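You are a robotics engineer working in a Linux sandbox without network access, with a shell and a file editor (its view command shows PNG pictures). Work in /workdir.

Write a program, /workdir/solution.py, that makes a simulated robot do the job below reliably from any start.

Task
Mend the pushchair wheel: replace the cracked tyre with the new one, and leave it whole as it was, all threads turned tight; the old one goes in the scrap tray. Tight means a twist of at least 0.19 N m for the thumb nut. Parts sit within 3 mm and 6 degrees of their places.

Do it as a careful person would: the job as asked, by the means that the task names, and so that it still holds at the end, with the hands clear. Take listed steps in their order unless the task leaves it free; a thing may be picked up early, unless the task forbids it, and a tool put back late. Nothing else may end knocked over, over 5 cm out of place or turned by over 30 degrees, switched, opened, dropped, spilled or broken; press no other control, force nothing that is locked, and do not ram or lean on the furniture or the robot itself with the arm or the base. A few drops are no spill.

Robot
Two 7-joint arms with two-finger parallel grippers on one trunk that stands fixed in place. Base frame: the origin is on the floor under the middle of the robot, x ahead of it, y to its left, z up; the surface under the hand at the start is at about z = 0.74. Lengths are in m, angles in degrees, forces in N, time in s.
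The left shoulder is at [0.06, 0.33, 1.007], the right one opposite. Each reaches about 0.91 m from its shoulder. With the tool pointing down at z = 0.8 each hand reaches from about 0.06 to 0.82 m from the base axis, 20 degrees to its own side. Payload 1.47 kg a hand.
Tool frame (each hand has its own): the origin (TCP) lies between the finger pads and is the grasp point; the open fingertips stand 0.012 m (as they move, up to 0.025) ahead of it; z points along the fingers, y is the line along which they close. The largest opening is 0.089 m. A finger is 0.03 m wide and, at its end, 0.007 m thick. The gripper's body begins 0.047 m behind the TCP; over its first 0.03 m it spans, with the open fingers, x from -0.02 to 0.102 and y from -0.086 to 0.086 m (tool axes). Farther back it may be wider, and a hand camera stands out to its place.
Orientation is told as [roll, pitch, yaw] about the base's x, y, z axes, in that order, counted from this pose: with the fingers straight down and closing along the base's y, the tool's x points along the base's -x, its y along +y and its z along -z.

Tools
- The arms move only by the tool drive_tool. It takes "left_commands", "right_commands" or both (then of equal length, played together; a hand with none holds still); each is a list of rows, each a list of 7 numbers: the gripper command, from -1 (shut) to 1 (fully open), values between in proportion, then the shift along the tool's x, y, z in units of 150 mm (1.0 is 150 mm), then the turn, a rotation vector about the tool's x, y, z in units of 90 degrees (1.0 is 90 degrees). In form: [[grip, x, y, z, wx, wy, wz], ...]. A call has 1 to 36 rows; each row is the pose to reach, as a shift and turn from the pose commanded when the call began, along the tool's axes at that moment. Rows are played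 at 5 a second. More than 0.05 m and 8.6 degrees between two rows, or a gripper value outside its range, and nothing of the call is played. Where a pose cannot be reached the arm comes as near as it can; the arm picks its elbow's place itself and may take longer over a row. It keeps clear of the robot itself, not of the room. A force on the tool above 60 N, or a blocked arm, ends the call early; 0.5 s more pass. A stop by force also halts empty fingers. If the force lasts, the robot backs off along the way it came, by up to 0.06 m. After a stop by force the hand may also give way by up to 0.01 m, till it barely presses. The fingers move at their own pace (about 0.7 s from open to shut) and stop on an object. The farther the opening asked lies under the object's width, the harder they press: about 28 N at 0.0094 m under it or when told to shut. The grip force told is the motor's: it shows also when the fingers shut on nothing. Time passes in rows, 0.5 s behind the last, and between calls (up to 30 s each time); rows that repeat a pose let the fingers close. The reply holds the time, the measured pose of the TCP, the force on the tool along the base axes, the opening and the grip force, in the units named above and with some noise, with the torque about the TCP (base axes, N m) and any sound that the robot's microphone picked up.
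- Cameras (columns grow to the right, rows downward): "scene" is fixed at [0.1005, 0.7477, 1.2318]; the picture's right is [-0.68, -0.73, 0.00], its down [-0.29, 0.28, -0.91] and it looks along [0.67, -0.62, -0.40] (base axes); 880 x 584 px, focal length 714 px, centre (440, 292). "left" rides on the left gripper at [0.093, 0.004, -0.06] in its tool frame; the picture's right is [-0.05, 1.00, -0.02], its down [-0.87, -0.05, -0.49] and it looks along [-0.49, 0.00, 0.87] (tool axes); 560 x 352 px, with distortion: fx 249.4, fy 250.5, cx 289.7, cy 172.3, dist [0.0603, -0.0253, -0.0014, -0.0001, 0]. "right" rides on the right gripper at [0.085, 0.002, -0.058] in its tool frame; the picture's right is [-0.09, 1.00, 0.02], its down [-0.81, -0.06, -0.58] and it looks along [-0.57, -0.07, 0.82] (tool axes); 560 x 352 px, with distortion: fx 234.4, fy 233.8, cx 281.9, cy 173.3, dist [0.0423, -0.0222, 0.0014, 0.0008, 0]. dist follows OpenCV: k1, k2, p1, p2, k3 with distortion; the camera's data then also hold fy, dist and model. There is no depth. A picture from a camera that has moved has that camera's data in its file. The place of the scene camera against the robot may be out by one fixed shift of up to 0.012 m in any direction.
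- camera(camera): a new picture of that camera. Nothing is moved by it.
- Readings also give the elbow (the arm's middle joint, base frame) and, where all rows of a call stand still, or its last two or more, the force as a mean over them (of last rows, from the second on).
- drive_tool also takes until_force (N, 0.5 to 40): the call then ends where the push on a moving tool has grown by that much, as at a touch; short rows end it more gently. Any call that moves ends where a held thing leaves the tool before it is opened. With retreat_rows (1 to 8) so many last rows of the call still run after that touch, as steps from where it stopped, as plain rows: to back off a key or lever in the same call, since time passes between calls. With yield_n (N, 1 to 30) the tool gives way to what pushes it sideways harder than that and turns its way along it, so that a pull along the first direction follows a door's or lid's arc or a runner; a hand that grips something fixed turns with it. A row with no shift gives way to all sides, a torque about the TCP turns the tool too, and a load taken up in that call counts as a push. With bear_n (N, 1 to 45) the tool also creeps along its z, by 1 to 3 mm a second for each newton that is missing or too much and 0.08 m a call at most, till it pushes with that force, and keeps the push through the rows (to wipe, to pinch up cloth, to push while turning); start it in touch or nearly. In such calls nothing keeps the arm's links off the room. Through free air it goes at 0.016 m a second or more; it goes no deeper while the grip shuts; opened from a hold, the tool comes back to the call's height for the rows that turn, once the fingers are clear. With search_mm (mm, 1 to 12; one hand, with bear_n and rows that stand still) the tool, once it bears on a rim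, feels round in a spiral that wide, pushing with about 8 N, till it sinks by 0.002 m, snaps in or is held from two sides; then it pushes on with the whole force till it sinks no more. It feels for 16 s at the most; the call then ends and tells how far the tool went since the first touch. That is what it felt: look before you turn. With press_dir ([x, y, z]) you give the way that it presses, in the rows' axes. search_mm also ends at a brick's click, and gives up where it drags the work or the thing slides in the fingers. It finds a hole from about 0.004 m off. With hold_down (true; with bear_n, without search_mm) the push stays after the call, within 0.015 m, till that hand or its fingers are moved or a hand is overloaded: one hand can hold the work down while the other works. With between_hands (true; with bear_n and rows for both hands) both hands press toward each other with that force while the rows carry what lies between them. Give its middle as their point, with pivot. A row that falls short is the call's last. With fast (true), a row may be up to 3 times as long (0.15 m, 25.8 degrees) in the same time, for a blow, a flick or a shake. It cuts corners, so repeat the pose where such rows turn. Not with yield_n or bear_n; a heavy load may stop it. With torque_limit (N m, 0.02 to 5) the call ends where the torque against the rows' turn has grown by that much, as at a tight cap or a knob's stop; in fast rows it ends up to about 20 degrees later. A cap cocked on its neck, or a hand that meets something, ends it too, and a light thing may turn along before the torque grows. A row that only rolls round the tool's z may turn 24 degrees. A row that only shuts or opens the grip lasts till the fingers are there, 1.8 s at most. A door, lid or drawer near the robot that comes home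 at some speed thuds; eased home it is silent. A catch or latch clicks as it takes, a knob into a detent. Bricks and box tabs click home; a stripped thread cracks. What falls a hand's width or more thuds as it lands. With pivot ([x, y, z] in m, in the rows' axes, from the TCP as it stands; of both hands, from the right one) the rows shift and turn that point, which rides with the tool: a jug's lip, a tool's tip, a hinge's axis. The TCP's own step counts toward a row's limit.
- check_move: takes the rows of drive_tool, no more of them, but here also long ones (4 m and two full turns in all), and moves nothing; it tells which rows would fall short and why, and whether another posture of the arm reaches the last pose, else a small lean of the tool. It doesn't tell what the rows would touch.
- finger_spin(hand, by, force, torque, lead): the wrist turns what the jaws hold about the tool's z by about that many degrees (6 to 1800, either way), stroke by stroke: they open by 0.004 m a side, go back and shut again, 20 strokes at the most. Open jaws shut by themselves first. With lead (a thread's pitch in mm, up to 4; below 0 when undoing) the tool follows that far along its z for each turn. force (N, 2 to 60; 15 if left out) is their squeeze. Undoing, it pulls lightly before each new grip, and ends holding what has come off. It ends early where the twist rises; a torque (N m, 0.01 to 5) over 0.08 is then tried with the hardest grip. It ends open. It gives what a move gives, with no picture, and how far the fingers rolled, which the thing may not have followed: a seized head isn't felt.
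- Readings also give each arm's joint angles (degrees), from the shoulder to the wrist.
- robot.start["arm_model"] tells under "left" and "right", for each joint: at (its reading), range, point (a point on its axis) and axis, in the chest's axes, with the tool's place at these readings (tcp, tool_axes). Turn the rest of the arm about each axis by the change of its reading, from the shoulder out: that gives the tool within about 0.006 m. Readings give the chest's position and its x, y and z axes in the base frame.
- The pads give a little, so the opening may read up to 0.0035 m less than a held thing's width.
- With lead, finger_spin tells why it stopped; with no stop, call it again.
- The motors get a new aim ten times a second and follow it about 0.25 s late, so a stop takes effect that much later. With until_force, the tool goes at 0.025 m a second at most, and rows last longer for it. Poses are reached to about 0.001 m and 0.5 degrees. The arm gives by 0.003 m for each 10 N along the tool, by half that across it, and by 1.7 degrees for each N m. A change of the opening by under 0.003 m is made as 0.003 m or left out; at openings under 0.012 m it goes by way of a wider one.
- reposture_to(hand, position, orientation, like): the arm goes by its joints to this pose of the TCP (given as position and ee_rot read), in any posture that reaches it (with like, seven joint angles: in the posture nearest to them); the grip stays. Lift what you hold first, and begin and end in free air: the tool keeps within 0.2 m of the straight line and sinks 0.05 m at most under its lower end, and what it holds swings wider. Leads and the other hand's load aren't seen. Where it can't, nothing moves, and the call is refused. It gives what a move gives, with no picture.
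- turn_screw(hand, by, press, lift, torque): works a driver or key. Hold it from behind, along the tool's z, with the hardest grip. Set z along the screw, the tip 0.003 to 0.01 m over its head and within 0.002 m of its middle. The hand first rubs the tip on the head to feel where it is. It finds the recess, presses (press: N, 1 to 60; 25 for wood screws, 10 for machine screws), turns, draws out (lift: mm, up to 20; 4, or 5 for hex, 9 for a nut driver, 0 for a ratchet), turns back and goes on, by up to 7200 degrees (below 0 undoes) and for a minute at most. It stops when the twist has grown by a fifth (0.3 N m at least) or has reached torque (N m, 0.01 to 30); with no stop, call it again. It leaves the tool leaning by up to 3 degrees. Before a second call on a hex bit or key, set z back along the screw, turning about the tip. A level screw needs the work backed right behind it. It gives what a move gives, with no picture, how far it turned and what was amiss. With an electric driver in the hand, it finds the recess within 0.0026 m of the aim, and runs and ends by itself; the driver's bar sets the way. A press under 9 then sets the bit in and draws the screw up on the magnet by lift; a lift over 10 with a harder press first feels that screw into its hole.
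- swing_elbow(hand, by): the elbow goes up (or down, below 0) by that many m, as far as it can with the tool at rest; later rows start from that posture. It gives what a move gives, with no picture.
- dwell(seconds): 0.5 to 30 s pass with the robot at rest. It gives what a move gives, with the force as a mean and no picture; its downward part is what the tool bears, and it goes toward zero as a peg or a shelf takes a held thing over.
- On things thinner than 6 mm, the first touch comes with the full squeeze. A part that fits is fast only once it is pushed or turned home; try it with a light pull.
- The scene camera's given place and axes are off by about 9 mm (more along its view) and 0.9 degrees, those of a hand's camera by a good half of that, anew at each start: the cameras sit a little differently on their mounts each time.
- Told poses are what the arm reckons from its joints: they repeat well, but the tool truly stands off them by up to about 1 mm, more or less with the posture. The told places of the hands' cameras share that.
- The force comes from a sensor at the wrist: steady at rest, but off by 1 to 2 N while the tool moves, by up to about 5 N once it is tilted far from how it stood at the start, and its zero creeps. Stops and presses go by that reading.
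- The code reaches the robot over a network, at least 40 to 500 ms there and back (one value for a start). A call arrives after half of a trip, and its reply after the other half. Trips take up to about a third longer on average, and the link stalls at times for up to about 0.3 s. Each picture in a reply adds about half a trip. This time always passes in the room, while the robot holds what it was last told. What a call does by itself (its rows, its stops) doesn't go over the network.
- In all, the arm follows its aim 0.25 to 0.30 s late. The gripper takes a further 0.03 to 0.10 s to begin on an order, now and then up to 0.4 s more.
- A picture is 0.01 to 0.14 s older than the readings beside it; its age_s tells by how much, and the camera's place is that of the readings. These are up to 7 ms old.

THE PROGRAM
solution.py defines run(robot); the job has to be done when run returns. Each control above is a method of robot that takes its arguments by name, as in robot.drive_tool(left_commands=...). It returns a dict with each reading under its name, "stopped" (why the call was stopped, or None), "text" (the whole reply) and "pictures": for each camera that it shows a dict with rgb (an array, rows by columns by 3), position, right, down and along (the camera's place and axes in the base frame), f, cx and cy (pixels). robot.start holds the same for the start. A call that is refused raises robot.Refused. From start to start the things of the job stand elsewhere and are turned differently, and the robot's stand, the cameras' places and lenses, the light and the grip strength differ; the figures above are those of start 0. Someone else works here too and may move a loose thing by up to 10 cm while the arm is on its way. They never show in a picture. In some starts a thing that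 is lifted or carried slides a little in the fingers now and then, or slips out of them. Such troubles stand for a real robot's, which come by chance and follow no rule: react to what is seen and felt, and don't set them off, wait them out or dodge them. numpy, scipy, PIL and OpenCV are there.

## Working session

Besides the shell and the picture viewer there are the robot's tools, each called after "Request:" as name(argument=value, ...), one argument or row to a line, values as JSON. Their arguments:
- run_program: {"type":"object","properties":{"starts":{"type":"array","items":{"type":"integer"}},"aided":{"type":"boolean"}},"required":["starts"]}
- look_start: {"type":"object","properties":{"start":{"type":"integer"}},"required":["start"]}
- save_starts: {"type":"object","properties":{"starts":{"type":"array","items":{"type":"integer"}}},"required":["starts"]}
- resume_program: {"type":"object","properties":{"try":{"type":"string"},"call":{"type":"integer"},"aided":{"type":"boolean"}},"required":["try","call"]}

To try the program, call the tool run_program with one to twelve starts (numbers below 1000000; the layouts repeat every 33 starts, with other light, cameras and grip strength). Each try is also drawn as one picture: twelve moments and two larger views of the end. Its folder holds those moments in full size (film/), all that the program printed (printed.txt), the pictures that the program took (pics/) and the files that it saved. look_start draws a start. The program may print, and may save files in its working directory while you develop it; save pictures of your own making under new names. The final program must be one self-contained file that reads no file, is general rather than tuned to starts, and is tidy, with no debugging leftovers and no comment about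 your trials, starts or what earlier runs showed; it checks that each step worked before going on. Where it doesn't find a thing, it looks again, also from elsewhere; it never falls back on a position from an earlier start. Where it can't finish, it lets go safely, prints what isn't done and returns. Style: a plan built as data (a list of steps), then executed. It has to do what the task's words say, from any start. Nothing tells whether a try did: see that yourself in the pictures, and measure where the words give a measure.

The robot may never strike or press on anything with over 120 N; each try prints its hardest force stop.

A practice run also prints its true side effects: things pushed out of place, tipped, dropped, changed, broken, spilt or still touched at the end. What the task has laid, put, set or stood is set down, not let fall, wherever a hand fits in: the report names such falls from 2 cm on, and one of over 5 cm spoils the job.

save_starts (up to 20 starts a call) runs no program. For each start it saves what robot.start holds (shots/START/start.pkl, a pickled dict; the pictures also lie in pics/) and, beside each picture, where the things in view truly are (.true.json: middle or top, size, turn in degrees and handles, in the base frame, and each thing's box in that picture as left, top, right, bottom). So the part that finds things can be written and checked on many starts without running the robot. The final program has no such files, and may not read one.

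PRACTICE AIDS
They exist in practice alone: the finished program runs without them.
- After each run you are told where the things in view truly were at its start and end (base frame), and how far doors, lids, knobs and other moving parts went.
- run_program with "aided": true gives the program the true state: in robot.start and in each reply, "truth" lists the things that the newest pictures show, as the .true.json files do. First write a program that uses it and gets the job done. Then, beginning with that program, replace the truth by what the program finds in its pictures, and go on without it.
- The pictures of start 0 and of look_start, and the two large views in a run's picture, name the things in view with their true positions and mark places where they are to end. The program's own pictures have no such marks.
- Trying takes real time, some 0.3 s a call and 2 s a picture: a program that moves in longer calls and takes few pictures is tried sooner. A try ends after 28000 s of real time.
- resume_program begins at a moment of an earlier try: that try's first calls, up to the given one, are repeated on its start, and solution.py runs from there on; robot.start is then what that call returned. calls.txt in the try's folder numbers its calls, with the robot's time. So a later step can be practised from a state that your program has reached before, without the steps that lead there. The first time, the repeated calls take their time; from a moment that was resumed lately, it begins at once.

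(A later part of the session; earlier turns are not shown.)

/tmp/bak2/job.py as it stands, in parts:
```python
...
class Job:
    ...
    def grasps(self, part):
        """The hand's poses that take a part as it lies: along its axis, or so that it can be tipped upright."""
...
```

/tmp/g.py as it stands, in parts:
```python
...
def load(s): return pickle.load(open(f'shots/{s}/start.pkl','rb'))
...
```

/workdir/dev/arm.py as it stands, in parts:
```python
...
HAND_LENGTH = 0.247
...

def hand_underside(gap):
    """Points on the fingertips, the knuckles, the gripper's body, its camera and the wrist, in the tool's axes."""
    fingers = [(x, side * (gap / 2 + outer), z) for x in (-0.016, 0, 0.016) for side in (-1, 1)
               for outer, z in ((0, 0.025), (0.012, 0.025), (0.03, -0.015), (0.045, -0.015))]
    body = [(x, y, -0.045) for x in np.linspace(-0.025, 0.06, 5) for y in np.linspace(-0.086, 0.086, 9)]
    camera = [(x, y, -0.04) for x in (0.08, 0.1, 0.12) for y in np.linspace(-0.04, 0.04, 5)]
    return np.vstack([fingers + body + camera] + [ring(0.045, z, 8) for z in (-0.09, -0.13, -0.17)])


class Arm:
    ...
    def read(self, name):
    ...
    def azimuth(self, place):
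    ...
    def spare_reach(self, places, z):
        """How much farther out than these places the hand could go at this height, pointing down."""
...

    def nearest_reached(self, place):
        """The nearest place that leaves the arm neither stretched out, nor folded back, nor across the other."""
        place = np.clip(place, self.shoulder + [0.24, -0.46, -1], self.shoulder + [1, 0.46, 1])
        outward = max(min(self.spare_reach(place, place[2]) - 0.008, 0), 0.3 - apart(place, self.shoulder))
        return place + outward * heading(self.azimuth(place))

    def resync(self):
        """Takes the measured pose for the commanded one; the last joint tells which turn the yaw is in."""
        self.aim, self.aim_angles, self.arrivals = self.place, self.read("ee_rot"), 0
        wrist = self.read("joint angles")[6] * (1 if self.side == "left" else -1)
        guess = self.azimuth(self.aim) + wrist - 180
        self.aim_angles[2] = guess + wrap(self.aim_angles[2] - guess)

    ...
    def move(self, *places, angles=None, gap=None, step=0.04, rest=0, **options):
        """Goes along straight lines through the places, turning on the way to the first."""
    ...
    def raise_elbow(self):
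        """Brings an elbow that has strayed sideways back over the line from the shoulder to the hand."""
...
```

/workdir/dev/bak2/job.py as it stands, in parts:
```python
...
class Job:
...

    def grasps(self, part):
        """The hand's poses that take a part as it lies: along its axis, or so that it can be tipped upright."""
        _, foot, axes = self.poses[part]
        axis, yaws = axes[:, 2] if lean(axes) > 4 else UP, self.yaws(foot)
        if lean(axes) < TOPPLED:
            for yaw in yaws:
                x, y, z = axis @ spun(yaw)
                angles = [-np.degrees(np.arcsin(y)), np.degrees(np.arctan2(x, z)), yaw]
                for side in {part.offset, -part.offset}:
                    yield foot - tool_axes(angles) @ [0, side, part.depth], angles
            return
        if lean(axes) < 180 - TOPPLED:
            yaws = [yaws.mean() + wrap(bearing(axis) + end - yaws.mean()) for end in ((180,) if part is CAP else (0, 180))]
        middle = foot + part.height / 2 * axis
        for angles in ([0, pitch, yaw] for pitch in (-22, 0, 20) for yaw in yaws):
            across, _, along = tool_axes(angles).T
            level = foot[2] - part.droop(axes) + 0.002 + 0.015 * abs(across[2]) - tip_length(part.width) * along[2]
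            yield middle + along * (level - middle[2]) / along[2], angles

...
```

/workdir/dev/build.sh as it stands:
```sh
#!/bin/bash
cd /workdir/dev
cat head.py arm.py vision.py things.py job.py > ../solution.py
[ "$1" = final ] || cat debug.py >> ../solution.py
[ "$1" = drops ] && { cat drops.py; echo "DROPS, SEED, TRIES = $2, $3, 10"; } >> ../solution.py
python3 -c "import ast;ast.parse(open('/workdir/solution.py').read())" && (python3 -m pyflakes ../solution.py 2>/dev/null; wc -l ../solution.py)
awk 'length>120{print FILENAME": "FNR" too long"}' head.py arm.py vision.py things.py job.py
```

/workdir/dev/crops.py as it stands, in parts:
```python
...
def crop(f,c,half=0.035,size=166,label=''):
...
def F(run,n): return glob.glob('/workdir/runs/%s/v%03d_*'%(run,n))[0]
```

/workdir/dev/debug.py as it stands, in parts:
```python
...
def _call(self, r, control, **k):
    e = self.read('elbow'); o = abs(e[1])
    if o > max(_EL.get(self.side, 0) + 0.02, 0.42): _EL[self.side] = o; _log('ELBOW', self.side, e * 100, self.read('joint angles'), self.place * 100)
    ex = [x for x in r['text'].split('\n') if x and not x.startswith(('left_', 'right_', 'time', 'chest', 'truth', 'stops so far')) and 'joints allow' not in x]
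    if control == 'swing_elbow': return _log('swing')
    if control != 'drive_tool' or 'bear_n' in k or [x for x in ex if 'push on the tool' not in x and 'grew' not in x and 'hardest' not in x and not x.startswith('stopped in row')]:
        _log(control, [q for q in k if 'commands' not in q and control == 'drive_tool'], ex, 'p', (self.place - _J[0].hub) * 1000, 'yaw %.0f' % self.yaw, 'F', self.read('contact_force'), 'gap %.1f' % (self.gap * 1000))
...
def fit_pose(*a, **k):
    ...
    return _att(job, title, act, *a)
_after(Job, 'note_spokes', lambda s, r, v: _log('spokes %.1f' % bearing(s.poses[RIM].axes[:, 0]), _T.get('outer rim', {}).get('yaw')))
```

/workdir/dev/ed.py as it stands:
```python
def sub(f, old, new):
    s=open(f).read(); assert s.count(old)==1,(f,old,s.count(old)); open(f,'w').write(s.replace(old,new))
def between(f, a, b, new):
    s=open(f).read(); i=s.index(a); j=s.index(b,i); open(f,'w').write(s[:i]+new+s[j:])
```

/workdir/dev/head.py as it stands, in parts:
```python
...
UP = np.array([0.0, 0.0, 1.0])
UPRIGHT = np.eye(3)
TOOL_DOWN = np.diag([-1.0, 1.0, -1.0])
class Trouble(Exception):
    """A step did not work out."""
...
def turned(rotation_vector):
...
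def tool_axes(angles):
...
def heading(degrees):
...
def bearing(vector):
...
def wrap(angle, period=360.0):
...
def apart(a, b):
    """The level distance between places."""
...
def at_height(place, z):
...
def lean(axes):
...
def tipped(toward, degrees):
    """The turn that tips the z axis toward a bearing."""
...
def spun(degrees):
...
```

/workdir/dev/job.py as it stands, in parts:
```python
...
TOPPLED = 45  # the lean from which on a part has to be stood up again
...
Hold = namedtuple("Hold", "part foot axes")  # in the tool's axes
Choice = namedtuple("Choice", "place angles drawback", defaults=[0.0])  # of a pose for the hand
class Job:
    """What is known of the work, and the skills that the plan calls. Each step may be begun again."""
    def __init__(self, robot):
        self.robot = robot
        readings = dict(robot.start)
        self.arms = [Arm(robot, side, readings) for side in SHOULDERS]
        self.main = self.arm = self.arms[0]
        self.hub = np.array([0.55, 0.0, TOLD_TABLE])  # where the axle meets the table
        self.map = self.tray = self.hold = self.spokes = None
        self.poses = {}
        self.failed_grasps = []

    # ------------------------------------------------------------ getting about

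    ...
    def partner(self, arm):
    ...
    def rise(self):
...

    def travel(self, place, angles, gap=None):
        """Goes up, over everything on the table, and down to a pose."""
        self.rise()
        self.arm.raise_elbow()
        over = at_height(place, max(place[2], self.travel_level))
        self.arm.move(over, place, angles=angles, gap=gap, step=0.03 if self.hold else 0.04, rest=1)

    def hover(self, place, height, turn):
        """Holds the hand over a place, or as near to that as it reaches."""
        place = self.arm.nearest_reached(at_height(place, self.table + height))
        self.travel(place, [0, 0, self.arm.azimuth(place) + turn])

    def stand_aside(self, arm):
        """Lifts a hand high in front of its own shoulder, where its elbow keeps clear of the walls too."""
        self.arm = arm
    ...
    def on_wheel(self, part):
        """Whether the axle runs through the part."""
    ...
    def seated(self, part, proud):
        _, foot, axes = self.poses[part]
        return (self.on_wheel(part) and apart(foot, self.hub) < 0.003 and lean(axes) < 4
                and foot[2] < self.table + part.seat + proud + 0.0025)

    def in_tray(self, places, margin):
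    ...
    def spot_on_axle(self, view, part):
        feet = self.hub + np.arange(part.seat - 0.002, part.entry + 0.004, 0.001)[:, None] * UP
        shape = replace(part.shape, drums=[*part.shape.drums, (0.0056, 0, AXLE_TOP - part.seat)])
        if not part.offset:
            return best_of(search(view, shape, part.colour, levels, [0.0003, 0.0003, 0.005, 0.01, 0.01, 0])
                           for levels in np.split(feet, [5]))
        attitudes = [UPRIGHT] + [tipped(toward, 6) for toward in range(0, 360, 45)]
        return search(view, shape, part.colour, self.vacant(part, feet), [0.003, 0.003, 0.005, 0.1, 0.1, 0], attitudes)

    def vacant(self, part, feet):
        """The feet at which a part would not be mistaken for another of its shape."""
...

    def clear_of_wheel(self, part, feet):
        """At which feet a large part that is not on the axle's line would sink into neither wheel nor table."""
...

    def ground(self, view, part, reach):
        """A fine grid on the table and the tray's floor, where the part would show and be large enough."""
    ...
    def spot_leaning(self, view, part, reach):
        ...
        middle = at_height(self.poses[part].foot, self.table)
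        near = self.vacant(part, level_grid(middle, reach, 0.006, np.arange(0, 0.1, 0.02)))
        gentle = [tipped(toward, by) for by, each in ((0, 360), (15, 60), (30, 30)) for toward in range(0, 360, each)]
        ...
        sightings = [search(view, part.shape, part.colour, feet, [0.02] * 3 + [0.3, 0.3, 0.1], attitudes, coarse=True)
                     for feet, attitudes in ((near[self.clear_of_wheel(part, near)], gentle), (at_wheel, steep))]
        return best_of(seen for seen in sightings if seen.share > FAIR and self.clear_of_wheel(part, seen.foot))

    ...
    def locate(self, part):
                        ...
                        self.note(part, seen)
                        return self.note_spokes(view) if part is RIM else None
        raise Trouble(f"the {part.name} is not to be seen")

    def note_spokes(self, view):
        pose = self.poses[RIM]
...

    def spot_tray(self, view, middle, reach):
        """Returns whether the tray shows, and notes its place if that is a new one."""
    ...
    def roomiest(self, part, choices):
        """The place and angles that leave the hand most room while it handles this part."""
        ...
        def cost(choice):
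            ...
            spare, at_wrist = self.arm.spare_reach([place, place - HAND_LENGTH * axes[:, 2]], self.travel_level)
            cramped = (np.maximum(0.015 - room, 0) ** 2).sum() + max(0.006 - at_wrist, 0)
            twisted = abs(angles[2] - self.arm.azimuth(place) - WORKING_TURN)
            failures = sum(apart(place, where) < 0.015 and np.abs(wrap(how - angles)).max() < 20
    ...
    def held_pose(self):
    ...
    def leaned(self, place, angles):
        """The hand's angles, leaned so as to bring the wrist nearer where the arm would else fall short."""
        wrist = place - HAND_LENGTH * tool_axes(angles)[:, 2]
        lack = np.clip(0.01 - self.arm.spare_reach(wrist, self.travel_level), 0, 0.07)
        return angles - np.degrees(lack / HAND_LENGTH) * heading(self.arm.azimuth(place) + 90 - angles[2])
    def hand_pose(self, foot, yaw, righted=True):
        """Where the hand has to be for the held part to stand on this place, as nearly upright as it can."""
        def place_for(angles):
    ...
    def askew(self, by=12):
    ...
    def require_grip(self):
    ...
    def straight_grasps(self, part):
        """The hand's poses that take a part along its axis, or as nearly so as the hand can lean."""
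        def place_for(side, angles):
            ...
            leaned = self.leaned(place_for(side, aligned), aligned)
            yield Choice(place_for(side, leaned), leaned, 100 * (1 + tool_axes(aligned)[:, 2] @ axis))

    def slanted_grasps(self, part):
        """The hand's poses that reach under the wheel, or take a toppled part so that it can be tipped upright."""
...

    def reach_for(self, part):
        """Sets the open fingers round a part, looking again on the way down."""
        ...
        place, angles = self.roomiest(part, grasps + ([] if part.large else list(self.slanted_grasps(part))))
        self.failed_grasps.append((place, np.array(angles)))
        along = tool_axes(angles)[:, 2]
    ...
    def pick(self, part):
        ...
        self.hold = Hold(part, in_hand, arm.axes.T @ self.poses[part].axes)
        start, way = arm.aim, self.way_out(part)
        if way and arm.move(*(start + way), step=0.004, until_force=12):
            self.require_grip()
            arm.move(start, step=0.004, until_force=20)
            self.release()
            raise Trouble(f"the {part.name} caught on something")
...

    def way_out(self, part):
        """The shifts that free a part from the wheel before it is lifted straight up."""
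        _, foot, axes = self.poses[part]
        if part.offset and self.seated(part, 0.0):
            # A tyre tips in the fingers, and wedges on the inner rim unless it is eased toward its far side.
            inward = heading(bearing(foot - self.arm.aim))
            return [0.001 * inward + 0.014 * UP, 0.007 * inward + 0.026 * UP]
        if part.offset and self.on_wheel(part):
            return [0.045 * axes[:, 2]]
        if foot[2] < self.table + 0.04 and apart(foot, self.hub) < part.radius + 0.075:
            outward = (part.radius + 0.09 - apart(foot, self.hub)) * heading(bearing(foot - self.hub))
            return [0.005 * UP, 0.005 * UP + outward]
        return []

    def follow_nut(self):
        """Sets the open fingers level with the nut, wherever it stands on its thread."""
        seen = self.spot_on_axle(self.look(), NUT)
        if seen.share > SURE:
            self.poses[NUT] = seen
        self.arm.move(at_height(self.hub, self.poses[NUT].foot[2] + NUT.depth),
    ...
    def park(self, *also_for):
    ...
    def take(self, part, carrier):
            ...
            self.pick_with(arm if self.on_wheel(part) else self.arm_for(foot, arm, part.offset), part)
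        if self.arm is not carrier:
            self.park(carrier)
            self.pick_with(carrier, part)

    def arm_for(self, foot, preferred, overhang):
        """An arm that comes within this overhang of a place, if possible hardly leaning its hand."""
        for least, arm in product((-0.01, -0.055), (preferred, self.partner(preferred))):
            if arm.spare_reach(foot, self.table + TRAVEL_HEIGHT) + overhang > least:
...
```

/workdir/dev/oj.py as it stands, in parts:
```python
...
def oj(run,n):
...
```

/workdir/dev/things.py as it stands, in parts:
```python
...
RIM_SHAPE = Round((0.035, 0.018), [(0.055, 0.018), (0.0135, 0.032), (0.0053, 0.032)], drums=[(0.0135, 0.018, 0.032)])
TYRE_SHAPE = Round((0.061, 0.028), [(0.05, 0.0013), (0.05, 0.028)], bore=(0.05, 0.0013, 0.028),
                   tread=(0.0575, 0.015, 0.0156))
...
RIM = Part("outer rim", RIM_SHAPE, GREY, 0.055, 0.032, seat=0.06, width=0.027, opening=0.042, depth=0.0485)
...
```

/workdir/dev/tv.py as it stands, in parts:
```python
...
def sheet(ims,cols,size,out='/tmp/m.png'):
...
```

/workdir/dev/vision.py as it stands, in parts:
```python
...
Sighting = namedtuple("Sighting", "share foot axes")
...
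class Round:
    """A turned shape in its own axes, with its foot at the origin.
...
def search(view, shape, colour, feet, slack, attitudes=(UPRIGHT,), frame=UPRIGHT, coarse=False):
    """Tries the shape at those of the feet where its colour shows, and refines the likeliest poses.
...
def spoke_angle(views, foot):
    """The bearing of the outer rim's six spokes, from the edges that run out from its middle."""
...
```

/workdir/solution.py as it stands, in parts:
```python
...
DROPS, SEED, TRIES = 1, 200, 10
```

```bash
cd /workdir/dev; grep -B3 "TROUBLE the right arm" ../runs/024_start60/log.txt | sed 's/  */ /g'| cut -c1-330; grep -h -B4 "TROUBLE the cracked tyre caught" ../runs/024_start{49,61}/log.txt | grep "roomiest\|TROUBLE" | cut -c1-100; grep -h "roomiest cracked tyre.* 91\.\|roomiest cracked tyre.* 92\." ../runs/02[234]_*/log.txt | awk '{print $NF}' | tr '\n' ' '; grep -n "44[0-9]\.[0-9]" ../runs/023_start59/calls.txt | cut -c1-250 | head -5; grep -B3 -m1 "TROUBLE the left arm" ../runs/024_start53/log.txt | sed 's/  */ /g'| cut -c1-330
```

```text
[ 663] spokes 25.5 -179.0
[ 663] roomiest outer rim [127.1 -94. 47.9] [ -4.9 13.4 -200. ]
[ 664] drive_tool [] ['right hand out of reach, approached as far as the arm can: row 3 (row 3: the arm is stretched; short by 0.003 m and 6.0 degrees)'] p [ 62.9 -82.6 221.5] yaw -13 F [ 0. -0.2 0.2] gap 42.9
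[ 664] TROUBLE the right arm did not arrive: the place is out of reach ['align_rim', 'mount', 'take', 'pick_with', 'pick', 'reach_for', 'travel']
[ 399] roomiest cracked tyre [-53.2 -21.   90.6] [  0.    0.  -56.8]
[ 417] TROUBLE the cracked tyre caught on something ['scrap', 'take', 'pick_with', 'pick']
[ 414] roomiest cracked tyre [-52.3 -25.2  91.3] [  0.    0.  -56.8]
[ 431] TROUBLE the cracked tyre caught on something ['scrap', 'take', 'pick_with', 'pick']
[ 438] roomiest cracked tyre [-57.4  -5.5  91.6] [  0.    0.  -78.9]
[ 457] TROUBLE the cracked tyre caught on something ['scrap', 'take', 'pick_with', 'pick']
-56.7] -56.9] -56.9] -57.1] -57.1] -56.8] -57.] -57.2] -57.1] -57.1] -35.7] -57.2] -57.2] -56.8] -78.9] -35.3] 138:138 441.5 s drive_tool
139:139 443.1 s drive_tool
140:140 444.6 s drive_tool
141:141 445.9 s drive_tool
142:142 446.9 s drive_tool
[ 508] v047 spot_again cracked tyre True 0.74 [ -5.4 -115.8 25.3] lean 19.3 err [-0.4 0. -0.3] tilt 19 yaw -109.0 
[ 511] v048 between cracked tyre 0.78
[ 518] drive_tool [] ['left hand out of reach, approached as far as the arm can: row 6 (row 6: the arm is stretched; short by 0.01 m and 0.0 degrees)'] p [ -69.3 -165.6 117.3] yaw -98 F [ 0.8 -0.3 -1.9] gap 23.5
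[ 518] TROUBLE the left arm did not arrive: the place is out of reach ['scrap', 'take', 'pick_with', 'pick', 'rise']
```

```bash
cd /workdir/dev; cat > /tmp/c.py <<'E'
import sys; sys.path.insert(0,'/workdir/dev')
from crops import *
ims=[crop(F('024_start53',n),'outer rim',0.075,280) for n in (77,81,84,73)]+[crop(F('024_start50',32),'outer rim',0.11,280),crop(F('024_start47',61),'new tyre',0.11,280),crop(F('024_start61',118),'axle spacer',0.06,280),crop(F('024_start45',40),'cracked tyre',0.13,280)]
sheet(ims,4,280)
E
python3 /tmp/c.py
```

```text
(no output)
```

View /tmp/m.png

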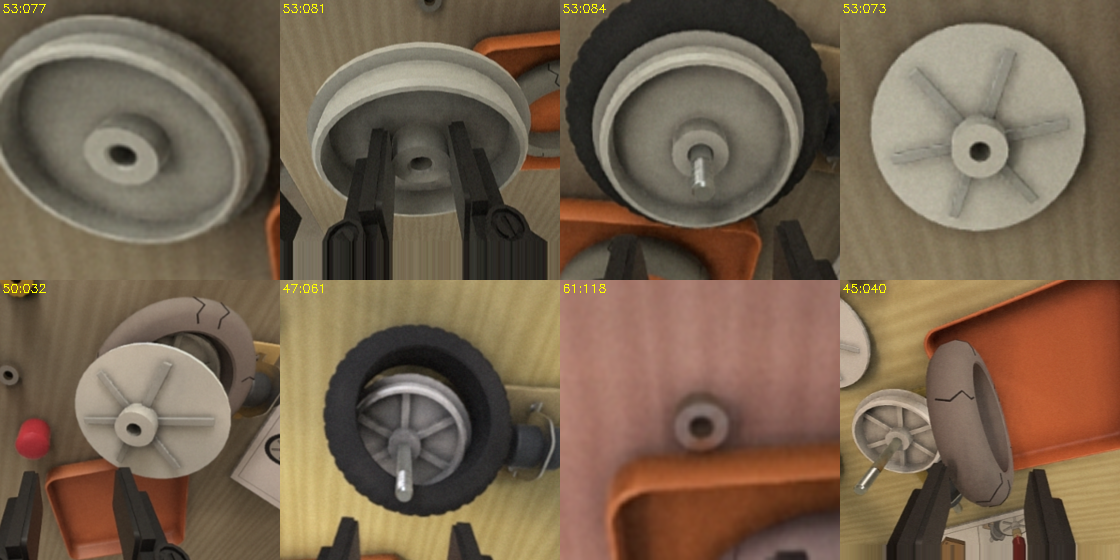

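```bash
cd /workdir/dev; python3 - <<'E'
import pickle,glob
d=pickle.load(open(glob.glob('/workdir/shots/*/start.pkl')[0],'rb'))
for s in ('left','right'):
    m=d['arm_model'][s]; print(s,[j['range'] for j in (m['joints'] if 'joints' in m else [])] or str(m)[:600])
E
cat > /tmp/e.py <<'E'
import sys; sys.path.insert(0,'/workdir/dev')
from ed import *
# turning a leaning hand
between('arm.py','    def nearest_reached(','    def resync(','''    def drawn_in(self, place, spare):
        """The nearest place that leaves the arm this much reach to spare, and does not fold it back."""
        outward = max(min(self.spare_reach(place, place[2]) - spare, 0), 0.3 - apart(place, self.shoulder))
        return place + outward * heading(self.azimuth(place))

    def nearest_reached(self, place):
        """The nearest place that the hand reaches pointing down, without the arm crossing the other."""
        return self.drawn_in(np.clip(place, self.shoulder + [0.24, -0.46, -1], self.shoulder + [1, 0.46, 1]), 0.008)

''')
between('job.py','    def travel(','    def hover(','''    def travel(self, place, angles, gap=None):
        """Goes up, over everything on the table, and down to a pose."""
        arm, step = self.arm, 0.03 if self.hold else 0.04
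        self.rise()
        arm.raise_elbow()
        way = [at_height(place, max(place[2], self.travel_level)), place]
        swing = HAND_LENGTH * np.radians(max(np.hypot(*leaning[:2]) for leaning in (arm.aim_angles, angles)))
        if swing > 0.01:
            # The wrist of a leaning hand swings out as the hand turns, which takes reach to spare.
            arm.move(arm.drawn_in(arm.aim, swing + 0.008), step=step)
            way.insert(0, arm.drawn_in(way[0], swing + 0.008))
        arm.move(*way, angles=angles, gap=gap, step=step, rest=1)

''')
between('job.py','    def vacant(','    def ground(','''    def possible(self, part, feet):
        """The feet at which a part would neither be sunk in wheel or table, nor be another of its shape."""
        above = feet[:, 2] - self.table
        feet = feet[above > np.where(apart(feet, self.hub) > 0.05, -0.005, part.seat - 0.009)]
        for other, pose in self.poses.items():
            if other is not part and other.shape is part.shape:
                feet = feet[apart(feet, pose.foot) > 0.03]
        return feet

''')
s=open('job.py').read().replace('self.vacant(','self.possible('); open('job.py','w').write(s)
sub('job.py','np.arange(0, 0.1, 0.02)','np.arange(0, 0.11, 0.02)')
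sub('job.py','(near[self.clear_of_wheel(part, near)], gentle)','(near, gentle)')
sub('job.py','self.clear_of_wheel(part, seen.foot))','len(self.possible(part, seen.foot[None])))')
# room
sub('head.py' if 'def hand_underside' in open('head.py').read() else 'arm.py','for x in (-0.016, 0, 0.016) for side','for x in np.linspace(-0.015, 0.015, 5) for side')
sub('job.py','''            cramped = (np.maximum(0.015 - room, 0) ** 2).sum() + max(0.006 - at_wrist, 0)
''','''            cramped = (np.maximum(0.015 - room, 0) ** 2).sum() + max(0.002 - room.min(), 0) + max(0.006 - at_wrist, 0)
''')
sub('job.py','''            yield Choice(place_for(side, leaned), leaned, 100 * (1 + tool_axes(aligned)[:, 2] @ axis))
''','''            crooked = 100 * (1 + tool_axes(aligned)[:, 2] @ axis) + 0.3 * abs(leaned[0] - aligned[0])
            yield Choice(place_for(side, leaned), leaned, crooked)
''')
between('job.py','    def reach_for(','        self.failed_grasps.append','''    def grasps(self, part):
        upright = part.large or lean(self.poses[part].axes) < TOPPLED
        centred = list(self.straight_grasps(part)) if upright else []
        if part.large or self.on_wheel(part) and upright:
            return centred
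        return [Choice(place + shift * heading(angles[2]), angles, drawback + 400 * abs(shift))
                for place, angles, drawback in (*centred, *self.slanted_grasps(part)) for shift in (0, -0.008, 0.008)]

    def reach_for(self, part):
        """Sets the open fingers round a part, looking again on the way down."""
        before = self.poses[part]
        place, angles = self.roomiest(part, self.grasps(part))
''')
sub('job.py','''        start, way = arm.aim, self.way_out(part)
        if way and arm.move(*(start + way), step=0.004, until_force=12):
            self.require_grip()
            arm.move(start, step=0.004, until_force=20)
''','''        start, start_angles, (way, angles) = arm.aim, arm.aim_angles, self.way_out(part)
        if way and arm.move(*(start + way), angles=angles, step=0.004, until_force=12):
            self.require_grip()
            arm.move(start, angles=start_angles, step=0.004, until_force=20)
''')
between('job.py','    def way_out(','    def follow_nut(','''    def way_out(self, part):
        """The shifts, and the hand's angles if they change, that free a part from the wheel before it is lifted."""
        _, foot, axes = self.poses[part]
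        if part.offset and self.seated(part, 0.0):
            # A tyre tips in the fingers, and wedges on the inner rim unless it is eased toward its far side.
            inward = heading(bearing(foot - self.arm.aim))
            return [0.001 * inward + 0.014 * UP, 0.007 * inward + 0.026 * UP], None
        if part.offset and self.on_wheel(part):
            # One that hangs on the axle hooks under the inner rim, until it is swung level about its high side.
            toward = bearing(axes[:, 2])
            level = foot + part.offset * (UPRIGHT - tipped(toward, lean(axes))) @ heading(toward)
            place, angles = self.hand_pose(at_height(level, max(level[2], self.table + part.entry)), self.arm.yaw)
            return [place - self.arm.aim], angles
        if foot[2] < self.table + 0.04 and apart(foot, self.hub) < part.radius + 0.075:
            outward = (part.radius + 0.09 - apart(foot, self.hub)) * heading(bearing(foot - self.hub))
            return [0.005 * UP, 0.005 * UP + outward], None
        return [], None

''')
sub('job.py','0, 0.07)','0, 0.1)')
sub('job.py','product((-0.01, -0.055)','product((-0.01, -0.085)')
# overturned rim
sub('things.py','TYRE_SHAPE = ','RIM_LIP_SHAPE = Round((0.035, 0.018), [(0.0465, 0.032), (0.0498, 0.032)])  # shows when it lies upside down\nTYRE_SHAPE = ')
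sub('debug.py',"    if control != 'drive_tool' or","    if k.get('until_force') == 12 or control != 'drive_tool' or")
E
python3 /tmp/e.py; ./build.sh; cat > /tmp/c.py <<'E'
import sys; sys.path.insert(0,'/workdir/dev')
from oj import *
for n in (73,77,78,79,84,85,86,33,34):
    j,v=oj('024_start53',n); t=v.d['truth']['outer rim']; foot=np.array(t['centre'])-[0,0,0.016]
    print(n,t['tilt'],[round(fit_pose(v,Round((0.035,0.018),[(r,0.032)]),foot,UPRIGHT,[0.0005]*3+[0]*3,spans=(2,1.5)).share,2) for r in np.arange(0.044,0.0515,0.001)], round(fit_pose(v,RIM_LIP_SHAPE,foot,UPRIGHT,[0.002]*3+[0.05]*3).share,2))
E
python3 /tmp/c.py
```

```text
left {'at': [-49.99, -17.3, 20.88, 109.51, 6.19, 86.69, 149.78], 'range': [[-175.0, 175.0], [-116.0, 118.0], [-175.0, 175.0], [-3.0, 181.0], [-175.0, 175.0], [-95.0, 178.0], [-175.0, 175.0]], 'point': [[0.06, 0.33, 0.0], [0.06, 0.33, 0.0], [0.004, 0.2633, 0.2797], [0.0484, 0.2871, 0.2943], [0.3515, 0.4549, 0.3518], [0.3515, 0.4549, 0.3518], [0.4173, 0.4932, 0.2548]], 'axis': [[0.0, 0.0, -1.0], [-0.7659, 0.6429, 0.0], [0.1912, 0.2277, -0.9548], [-0.4969, 0.8613, 0.106], [-0.8617, -0.5041, 0.057], [-0.505, 0.8631, -0.0017], [-0.0016, 0.0011, 1.0]], 'slides': [False, False, False, False, False, False,
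right {'at': [38.44, -7.48, 2.81, 107.85, 0.47, 79.71, -138.73], 'range': [[-175.0, 175.0], [-116.0, 118.0], [-175.0, 175.0], [-3.0, 181.0], [-175.0, 175.0], [-95.0, 178.0], [-175.0, 175.0]], 'point': [[0.06, -0.33, 0.0], [0.06, -0.33, 0.0], [0.0301, -0.3537, 0.2905], [0.0693, -0.3194, 0.2973], [0.3331, -0.0881, 0.3118], [0.3331, -0.0881, 0.3118], [0.3901, -0.0381, 0.2147]], 'axis': [[0.0, 0.0, 1.0], [-0.6217, 0.7833, 0.0], [-0.1019, -0.0809, 0.9915], [-0.659, 0.7521, -0.0064], [0.7406, 0.6474, -0.1802], [-0.6579, 0.7531, 0.0018], [-0.0023, 0.0003, -1.0]], 'slides': [False, False, False, False, Fals
1503 ../solution.py
job.py: 123 too long
73 0 [0.12, 0.26, 0.35, 0.35, 0.23, 0.26, 0.37, 0.4] 0.35
77 180 [0.55, 0.97, 0.78, 0.76, 0.53, 0.9, 0.4, 0.48] 0.66
78 180 [0.96, 0.72, 0.72, 0.46, 0.57, 0.95, 0.39, 0.46] 0.48
79 180 [0.51, 0.72, 0.35, 0.96, 0.57, 0.27, 0.5, 0.46] 0.63
84 180 [1.0, 1.0, 0.33, 0.79, 0.9, 0.5, 0.46, 0.45] 0.51
85 180 [0.92, 0.69, 0.94, 0.89, 0.58, 0.58, 0.53, 0.42] 0.62
86 180 [0.63, 0.99, 0.68, 0.85, 0.42, 0.5, 0.49, 0.29] 0.51
33 20 [0.09, 0.12, 0.23, 0.24, 0.19, 0.18, 0.19, 0.24] 0.32
34 20 [0.14, 0.25, 0.2, 0.13, 0.19, 0.22, 0.12, 0.16] 0.22
```

```bash
cd /workdir/dev; cat > /tmp/e.py <<'E'
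import sys; sys.path.insert(0,'/workdir/dev')
from ed import *
sub('things.py','[(0.0465, 0.032), (0.0498, 0.032)]','[(0.045, 0.032)]')
sub('job.py','''        attitudes = [UPRIGHT] + [tipped(toward, 6) for toward in range(0, 360, 45)]
        return search(view, shape, part.colour, self.possible(part, feet), [0.003, 0.003, 0.005, 0.1, 0.1, 0], attitudes)
''','''        tilts = [UPRIGHT] + [tipped(toward, 6) for toward in range(0, 360, 45)]
        return search(view, shape, part.colour, self.possible(part, feet), [0.003, 0.003, 0.005, 0.1, 0.1, 0], tilts)
''')
between('job.py','    def note_spokes(','    def spot_tray(','''    def inspect_rim(self, view):
        """Notes which face of the outer rim is up, and how its spokes are turned."""
        share, foot, axes = self.poses[RIM]
        self.rim_overturned = fit_pose(view, RIM_LIP_SHAPE, foot, axes, [0.002] * 3 + [0.05] * 3).share > 0.8
        turn = wrap(spoke_angle([view], foot) - self.spokes - bearing(axes[:, 0]), 60)
        self.poses[RIM] = Sighting(share, foot, axes @ spun(turn))

''')
sub('job.py','self.note_spokes(view)','self.inspect_rim(view)')
sub('debug.py',"'note_spokes'","'inspect_rim'")
sub('debug.py',".get('yaw')))",".get('yaw'), 'lip %.2f' % _SH[-1]))")
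sub('job.py','''        self.failed_grasps = []
''','''        self.failed_grasps = []
        self.rim_overturned = False
''')
sub('job.py','''        if self.arm is not carrier:
            self.park(carrier)
''','''        if part is RIM and self.rim_overturned:
            self.turn_over()
        if self.arm is not carrier:
            self.park(carrier)
''')
sub('job.py','''    def arm_for(''','''    def turn_over(self):
        """Passes the rim to the other hand, which takes it by its other boss and so brings its other face up."""
        def place_for(arm, back=0.0):
            return middle + (RIM.depth - RIM.height / 2 + back) * np.sign(arm.shoulder * [0, 1, 0])

        if self.askew(5):
            self.park()
            raise Trouble("the outer rim sat askew in the fingers")
        giver, taker, middle = self.arm, self.partner(self.arm), np.array([0.48, 0, self.table + 0.33])
        for self.arm, gap in ((giver, None), (taker, RIM.opening)):
            self.travel(place_for(self.arm, 0.25), [0, 0, -180], gap)
            self.arm.move(place_for(self.arm, 0.05), angles=[90 * np.sign(self.arm.shoulder[1]), 0, -180])
        self.arm = giver
        giver.move(place_for(giver), rest=1)
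        middle = self.held_pose()[0] + RIM.height / 2 * self.held_pose()[1][:, 2]
        taker.move(place_for(taker, 0.03), place_for(taker), step=0.004, until_force=5)
        taker.move(gap=0)
        if abs(taker.gap - RIM.width) < 0.004:
            giver, taker = taker, giver
            self.arm, self.hold, self.rim_overturned = giver, Hold(RIM, RIM.depth * UP, TOOL_DOWN), False
        taker.move(gap=RIM.opening)
        for arm in (taker, giver):
            arm.move(place_for(arm, 0.05))
            arm.move(place_for(arm, 0.3), angles=[0, 0, -180])
        self.stand_aside(taker)
        self.arm = giver
        if self.rim_overturned:
            raise Trouble("the other hand did not get hold of the outer rim")

    def arm_for(''')
E
python3 /tmp/e.py; ./build.sh; cat > /tmp/c.py <<'E'
import sys; sys.path.insert(0,'/workdir/dev')
from oj import *
import re
res=[]
for d in sorted(glob.glob('/workdir/runs/02[234]_*')):
    for n in re.findall(r'v(\d+) spot_\w+ outer rim True',open(d+'/log.txt').read()):
        j,v=oj(d.split('/')[-1],int(n)); t=v.d['truth']['outer rim']
        if t['tilt'] not in (0,180): continue
        res.append((t['tilt'],round(fit_pose(v,RIM_LIP_SHAPE,np.array(t['centre'])-[0,0,0.016],UPRIGHT,[0.002]*3+[0.05]*3).share,2)))
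print(len(res),sorted(res)[-16:])
E
python3 /tmp/c.py
```

```text
1537 ../solution.py
168 [(0, 0.36), (0, 0.36), (0, 0.37), (0, 0.37), (0, 0.37), (0, 0.37), (0, 0.37), (0, 0.4), (0, 0.41), (0, 0.41), (180, 0.78), (180, 0.81), (180, 0.85), (180, 0.86), (180, 0.94), (180, 1.0)]
```

```bash
cd /workdir/dev; cat > /tmp/e.py <<'E'
import sys; sys.path.insert(0,'/workdir/dev')
from ed import *
sub('job.py','[0.05] * 3).share > 0.8','[0.05] * 3).share > 0.65')
sub('job.py','''                and foot[2] < self.table + part.seat + proud + 0.0025)
''','''                and foot[2] < self.table + part.seat + proud + 0.0025 and not (part is RIM and self.rim_overturned))
''')
open('drops.py','a').write('''_ir = Job.inspect_rim
def _insp(s, v):
    _ir(s, v)
    if SEED % 100 == 1 and 'fit the outer' in _D['step'] and not _D.get('flipped'): _D['flipped'] = s.rim_overturned = True; _D['count'][_D['step']] = 9
Job.inspect_rim = _insp
''')
E
python3 /tmp/e.py; ./build.sh drops 1 201
```

```text
1576 ../solution.py
```

Request:
run_program(
  starts=[55,60,47,49,50,59],
  aided=true,
)

```text
start 55: the program ran to its end; ended at 1400 s after 540 calls; force stops 0; side effects: none; picture: runs/025_start55/film.png
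truly, at the start (base frame, m): new tyre middle [0.524, 0.265, 0.764], turned -76.0 degrees; outer rim middle [0.651, 0.073, 0.825], turned -85.0 degrees; hub cap middle [0.651, 0.073, 0.862], turned -85.0 degrees; cracked tyre middle [0.651, 0.073, 0.808], turned -85.0 degrees; scrap top [0.613, -0.151, 0.753], turned -129.0 degrees; scrap tray middle [0.613, -0.151, 0.763], turned -129.0 degrees
truly, at the end (base frame, m): new tyre middle [0.651, 0.073, 0.808], turned 95.0 degrees; outer rim middle [0.651, 0.073, 0.825], turned -26.0 degrees; hub cap middle [0.651, 0.073, 0.862], turned -87.0 degrees; cracked tyre middle [0.611, -0.148, 0.768], turned -57.0 degrees; scrap top [0.613, -0.151, 0.753], turned -129.0 degrees
The wheel is mended, and the cracked tyre lies in the scrap tray.

start 60: the program ran to its end; ended at 1121 s after 445 calls; force stops 0; side effects: none; picture: runs/025_start60/film.png
truly, at the start (base frame, m): inner rim middle [0.682, -0.166, 0.78], turned -85.0 degrees; new tyre middle [0.657, -0.451, 0.746], turned 45.0 degrees; outer rim middle [0.682, -0.166, 0.807], turned -85.0 degrees; hub cap middle [0.682, -0.166, 0.844], turned -85.0 degrees; cracked tyre middle [0.682, -0.166, 0.79], turned -85.0 degrees; scrap top [0.717, 0.047, 0.735], turned -58.0 degrees; scrap tray middle [0.717, 0.047, 0.745], turned -58.0 degrees
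truly, at the end (base frame, m): inner rim middle [0.682, -0.166, 0.78], turned -83.0 degrees; new tyre middle [0.681, -0.165, 0.79], turned 124.0 degrees; outer rim middle [0.682, -0.166, 0.807], turned 94.0 degrees; thumb nut middle [0.682, -0.166, 0.84], turned -106.0 degrees; hub cap middle [0.682, -0.166, 0.844], turned -85.0 degrees; cracked tyre middle [0.718, 0.047, 0.75], turned -122.0 degrees; scrap top [0.717, 0.047, 0.735], turned -58.0 degrees
The wheel is mended, and the cracked tyre lies in the scrap tray.

start 47: the program ran to its end; ended at 1237 s after 495 calls; force stops 0; side effects: none; picture: runs/025_start47/film.png
truly, at the start (base frame, m): inner rim middle [0.644, 0.162, 0.798], turned -81.0 degrees; new tyre middle [0.555, 0.37, 0.764], turned -75.0 degrees; outer rim middle [0.644, 0.162, 0.825], turned -81.0 degrees; hub cap middle [0.644, 0.162, 0.862], turned -81.0 degrees; cracked tyre middle [0.644, 0.162, 0.808], turned -81.0 degrees; scrap top [0.629, -0.108, 0.753], turned -70.0 degrees; scrap tray middle [0.629, -0.108, 0.763], turned -70.0 degrees
truly, at the end (base frame, m): new tyre middle [0.644, 0.163, 0.808], turned -58.0 degrees; outer rim middle [0.644, 0.162, 0.825], turned -81.0 degrees; hub cap middle [0.644, 0.162, 0.862], turned -76.0 degrees; cracked tyre middle [0.633, -0.113, 0.768], turned -161.0 degrees; scrap top [0.63, -0.112, 0.753], turned -70.0 degrees
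The wheel is mended, and the cracked tyre lies in the scrap tray.

start 49: the program ran to its end; ended at 712 s after 311 calls; force stops 0; side effects: none; picture: runs/025_start49/film.png
truly, at the start (base frame, m): new tyre middle [0.655, -0.006, 0.751], turned -115.0 degrees; outer rim middle [0.625, 0.243, 0.812], turned -81.0 degrees; hub cap middle [0.625, 0.243, 0.849], turned -81.0 degrees; cracked tyre middle [0.625, 0.243, 0.795], turned -81.0 degrees; scrap top [0.603, 0.462, 0.74], turned -85.0 degrees; scrap tray middle [0.603, 0.462, 0.75], turned -85.0 degrees
truly, at the end (base frame, m): inner rim middle [0.653, 0.405, 0.766], turned -5.0 degrees; new tyre middle [0.655, -0.006, 0.751], turned -115.0 degrees; outer rim middle [0.467, 0.095, 0.752], turned -7.0 degrees; axle spacer middle [0.485, 0.17, 0.741], turned 58.0 degrees; thumb nut middle [0.539, 0.111, 0.743], turned -100.0 degrees; hub cap middle [0.466, 0.253, 0.755], turned -63.0 degrees; cracked tyre middle [0.477, -0.09, 0.751], turned -72.0 degrees; scrap top [0.604, 0.474, 0.74], turned -84.0 degrees
Not done: put the cracked tyre in the scrap tray; fit the new tyre; fit the outer rim, turned as it was; fit the spacer; fit the thumb nut and turn it tight; fit the hub cap and press it home; take the hands clear

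start 50: the program ran to its end; ended at 1883 s after 763 calls; force stops 0; side effects: none; picture: runs/025_start50/film.png
truly, at the start (base frame, m): new tyre middle [0.637, 0.371, 0.76], turned -25.0 degrees; outer rim middle [0.635, 0.159, 0.821], turned -92.0 degrees; hub cap middle [0.635, 0.159, 0.858], turned -92.0 degrees; cracked tyre middle [0.635, 0.159, 0.804], turned -92.0 degrees; scrap top [0.649, -0.067, 0.749], turned -73.0 degrees
truly, at the end (base frame, m): new tyre middle [0.635, 0.159, 0.804], turned 60.0 degrees; outer rim middle [0.635, 0.158, 0.821], turned -32.0 degrees; hub cap middle [0.635, 0.159, 0.858], turned -96.0 degrees; cracked tyre middle [0.651, -0.068, 0.764], turned -83.0 degrees; scrap top [0.649, -0.067, 0.749], turned -73.0 degrees
The wheel is mended, and the cracked tyre lies in the scrap tray.

start 59: the program ran to its end; ended at 1222 s after 448 calls; force stops 0; side effects: none; picture: runs/025_start59/film.png
truly, at the start (base frame, m): inner rim middle [0.675, -0.169, 0.783], turned -88.0 degrees; new tyre middle [0.702, -0.42, 0.749], turned -152.0 degrees; outer rim middle [0.675, -0.169, 0.81], turned -88.0 degrees; hub cap middle [0.675, -0.169, 0.847], turned -88.0 degrees; cracked tyre middle [0.675, -0.169, 0.793], turned -88.0 degrees; scrap top [0.598, 0.1, 0.738], turned -89.0 degrees; scrap tray middle [0.598, 0.1, 0.748], turned -89.0 degrees
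truly, at the end (base frame, m): inner rim middle [0.675, -0.169, 0.783], turned -92.0 degrees; new tyre middle [0.675, -0.169, 0.793], turned 141.0 degrees; outer rim middle [0.674, -0.169, 0.81], turned 91.0 degrees; axle spacer middle [0.675, -0.169, 0.831], turned -91.0 degrees; thumb nut middle [0.675, -0.169, 0.843], turned 58.0 degrees; hub cap middle [0.675, -0.169, 0.847], turned -88.0 degrees; cracked tyre middle [0.601, 0.1, 0.753], turned -84.0 degrees; scrap top [0.598, 0.1, 0.738], turned -89.0 degrees
The wheel is mended, and the cracked tyre lies in the scrap tray.
```

```bash
cd /workdir/dev; python3 dr.py 025; grep ELBOW ../runs/025_*/log.txt | cut -c13-150
```

```text
-- 47
  outer rim r83 v32 [-75 -55  49] tilt 58 
  cracked tyre r120 v45 [   7 -131   33] tilt 17 
  new tyre r95 v61 [-28  71  48] tilt 34 1x outer rim does not sit in its plac; 2x left : : held thing left tool; com
-- 49
  outer rim r59 v32 [-158 -147   17] tilt 180 6x cracked tyre caught on something
  cracked tyre r108 v57 [ 22 101  43] tilt 14 3x met something on its way down
-- 50
  outer rim r30 v32 [-33 -19 107] tilt 31 
  cracked tyre r29 v45 [ -2 -25  58] tilt 40 
  new tyre r61 v60 [-5 41 70] tilt 69 2x is not to be seen; 1x caught on something; 1x outer rim did not slide on
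-- 55
  outer rim r30 v32 [-38  -3 106] tilt 31 
  cracked tyre r28 v45 [  0 -24  59] tilt 41 5x fingers met something on way to
  new tyre r32 v75 [-6 23 58] tilt 40 1x outer rim did not slide on
-- 59
  outer rim r58 v33 [-222  -53   17] tilt 180 
  cracked tyre r15 v40 [-6 22 59] tilt 41 
  new tyre r0 v59 [-17 -19  59] tilt 40 
-- 60
  outer rim r108 v32 [-108  -83   16] tilt 0 
  cracked tyre r90 v39 [ 0 99 56] tilt 21 
  new tyre r19 v55 [  7 -23  58] tilt 40 1x outer rim did not slide on
start49/log.txt:[  40] ELBOW left [ 24.1  42.5 122.3] [-41.5  38.8  68.2  91.3 -36.9  75.4 -77.1] [62.5 24.  95.1]
start55/log.txt:[ 971] ELBOW left [ 14.4  52.  122. ] [100.9 -48.4 -61.9 107.2 -41.9  97.9  42.6] [ 47.9  28.3 107.9]
start55/log.txt:[ 974] ELBOW left [19.7 58.8 94.9] [ 107.7 -103.   -80.7  136.5  -30.5   31.4   32.2] [ 48.    8.2 107.8]
```

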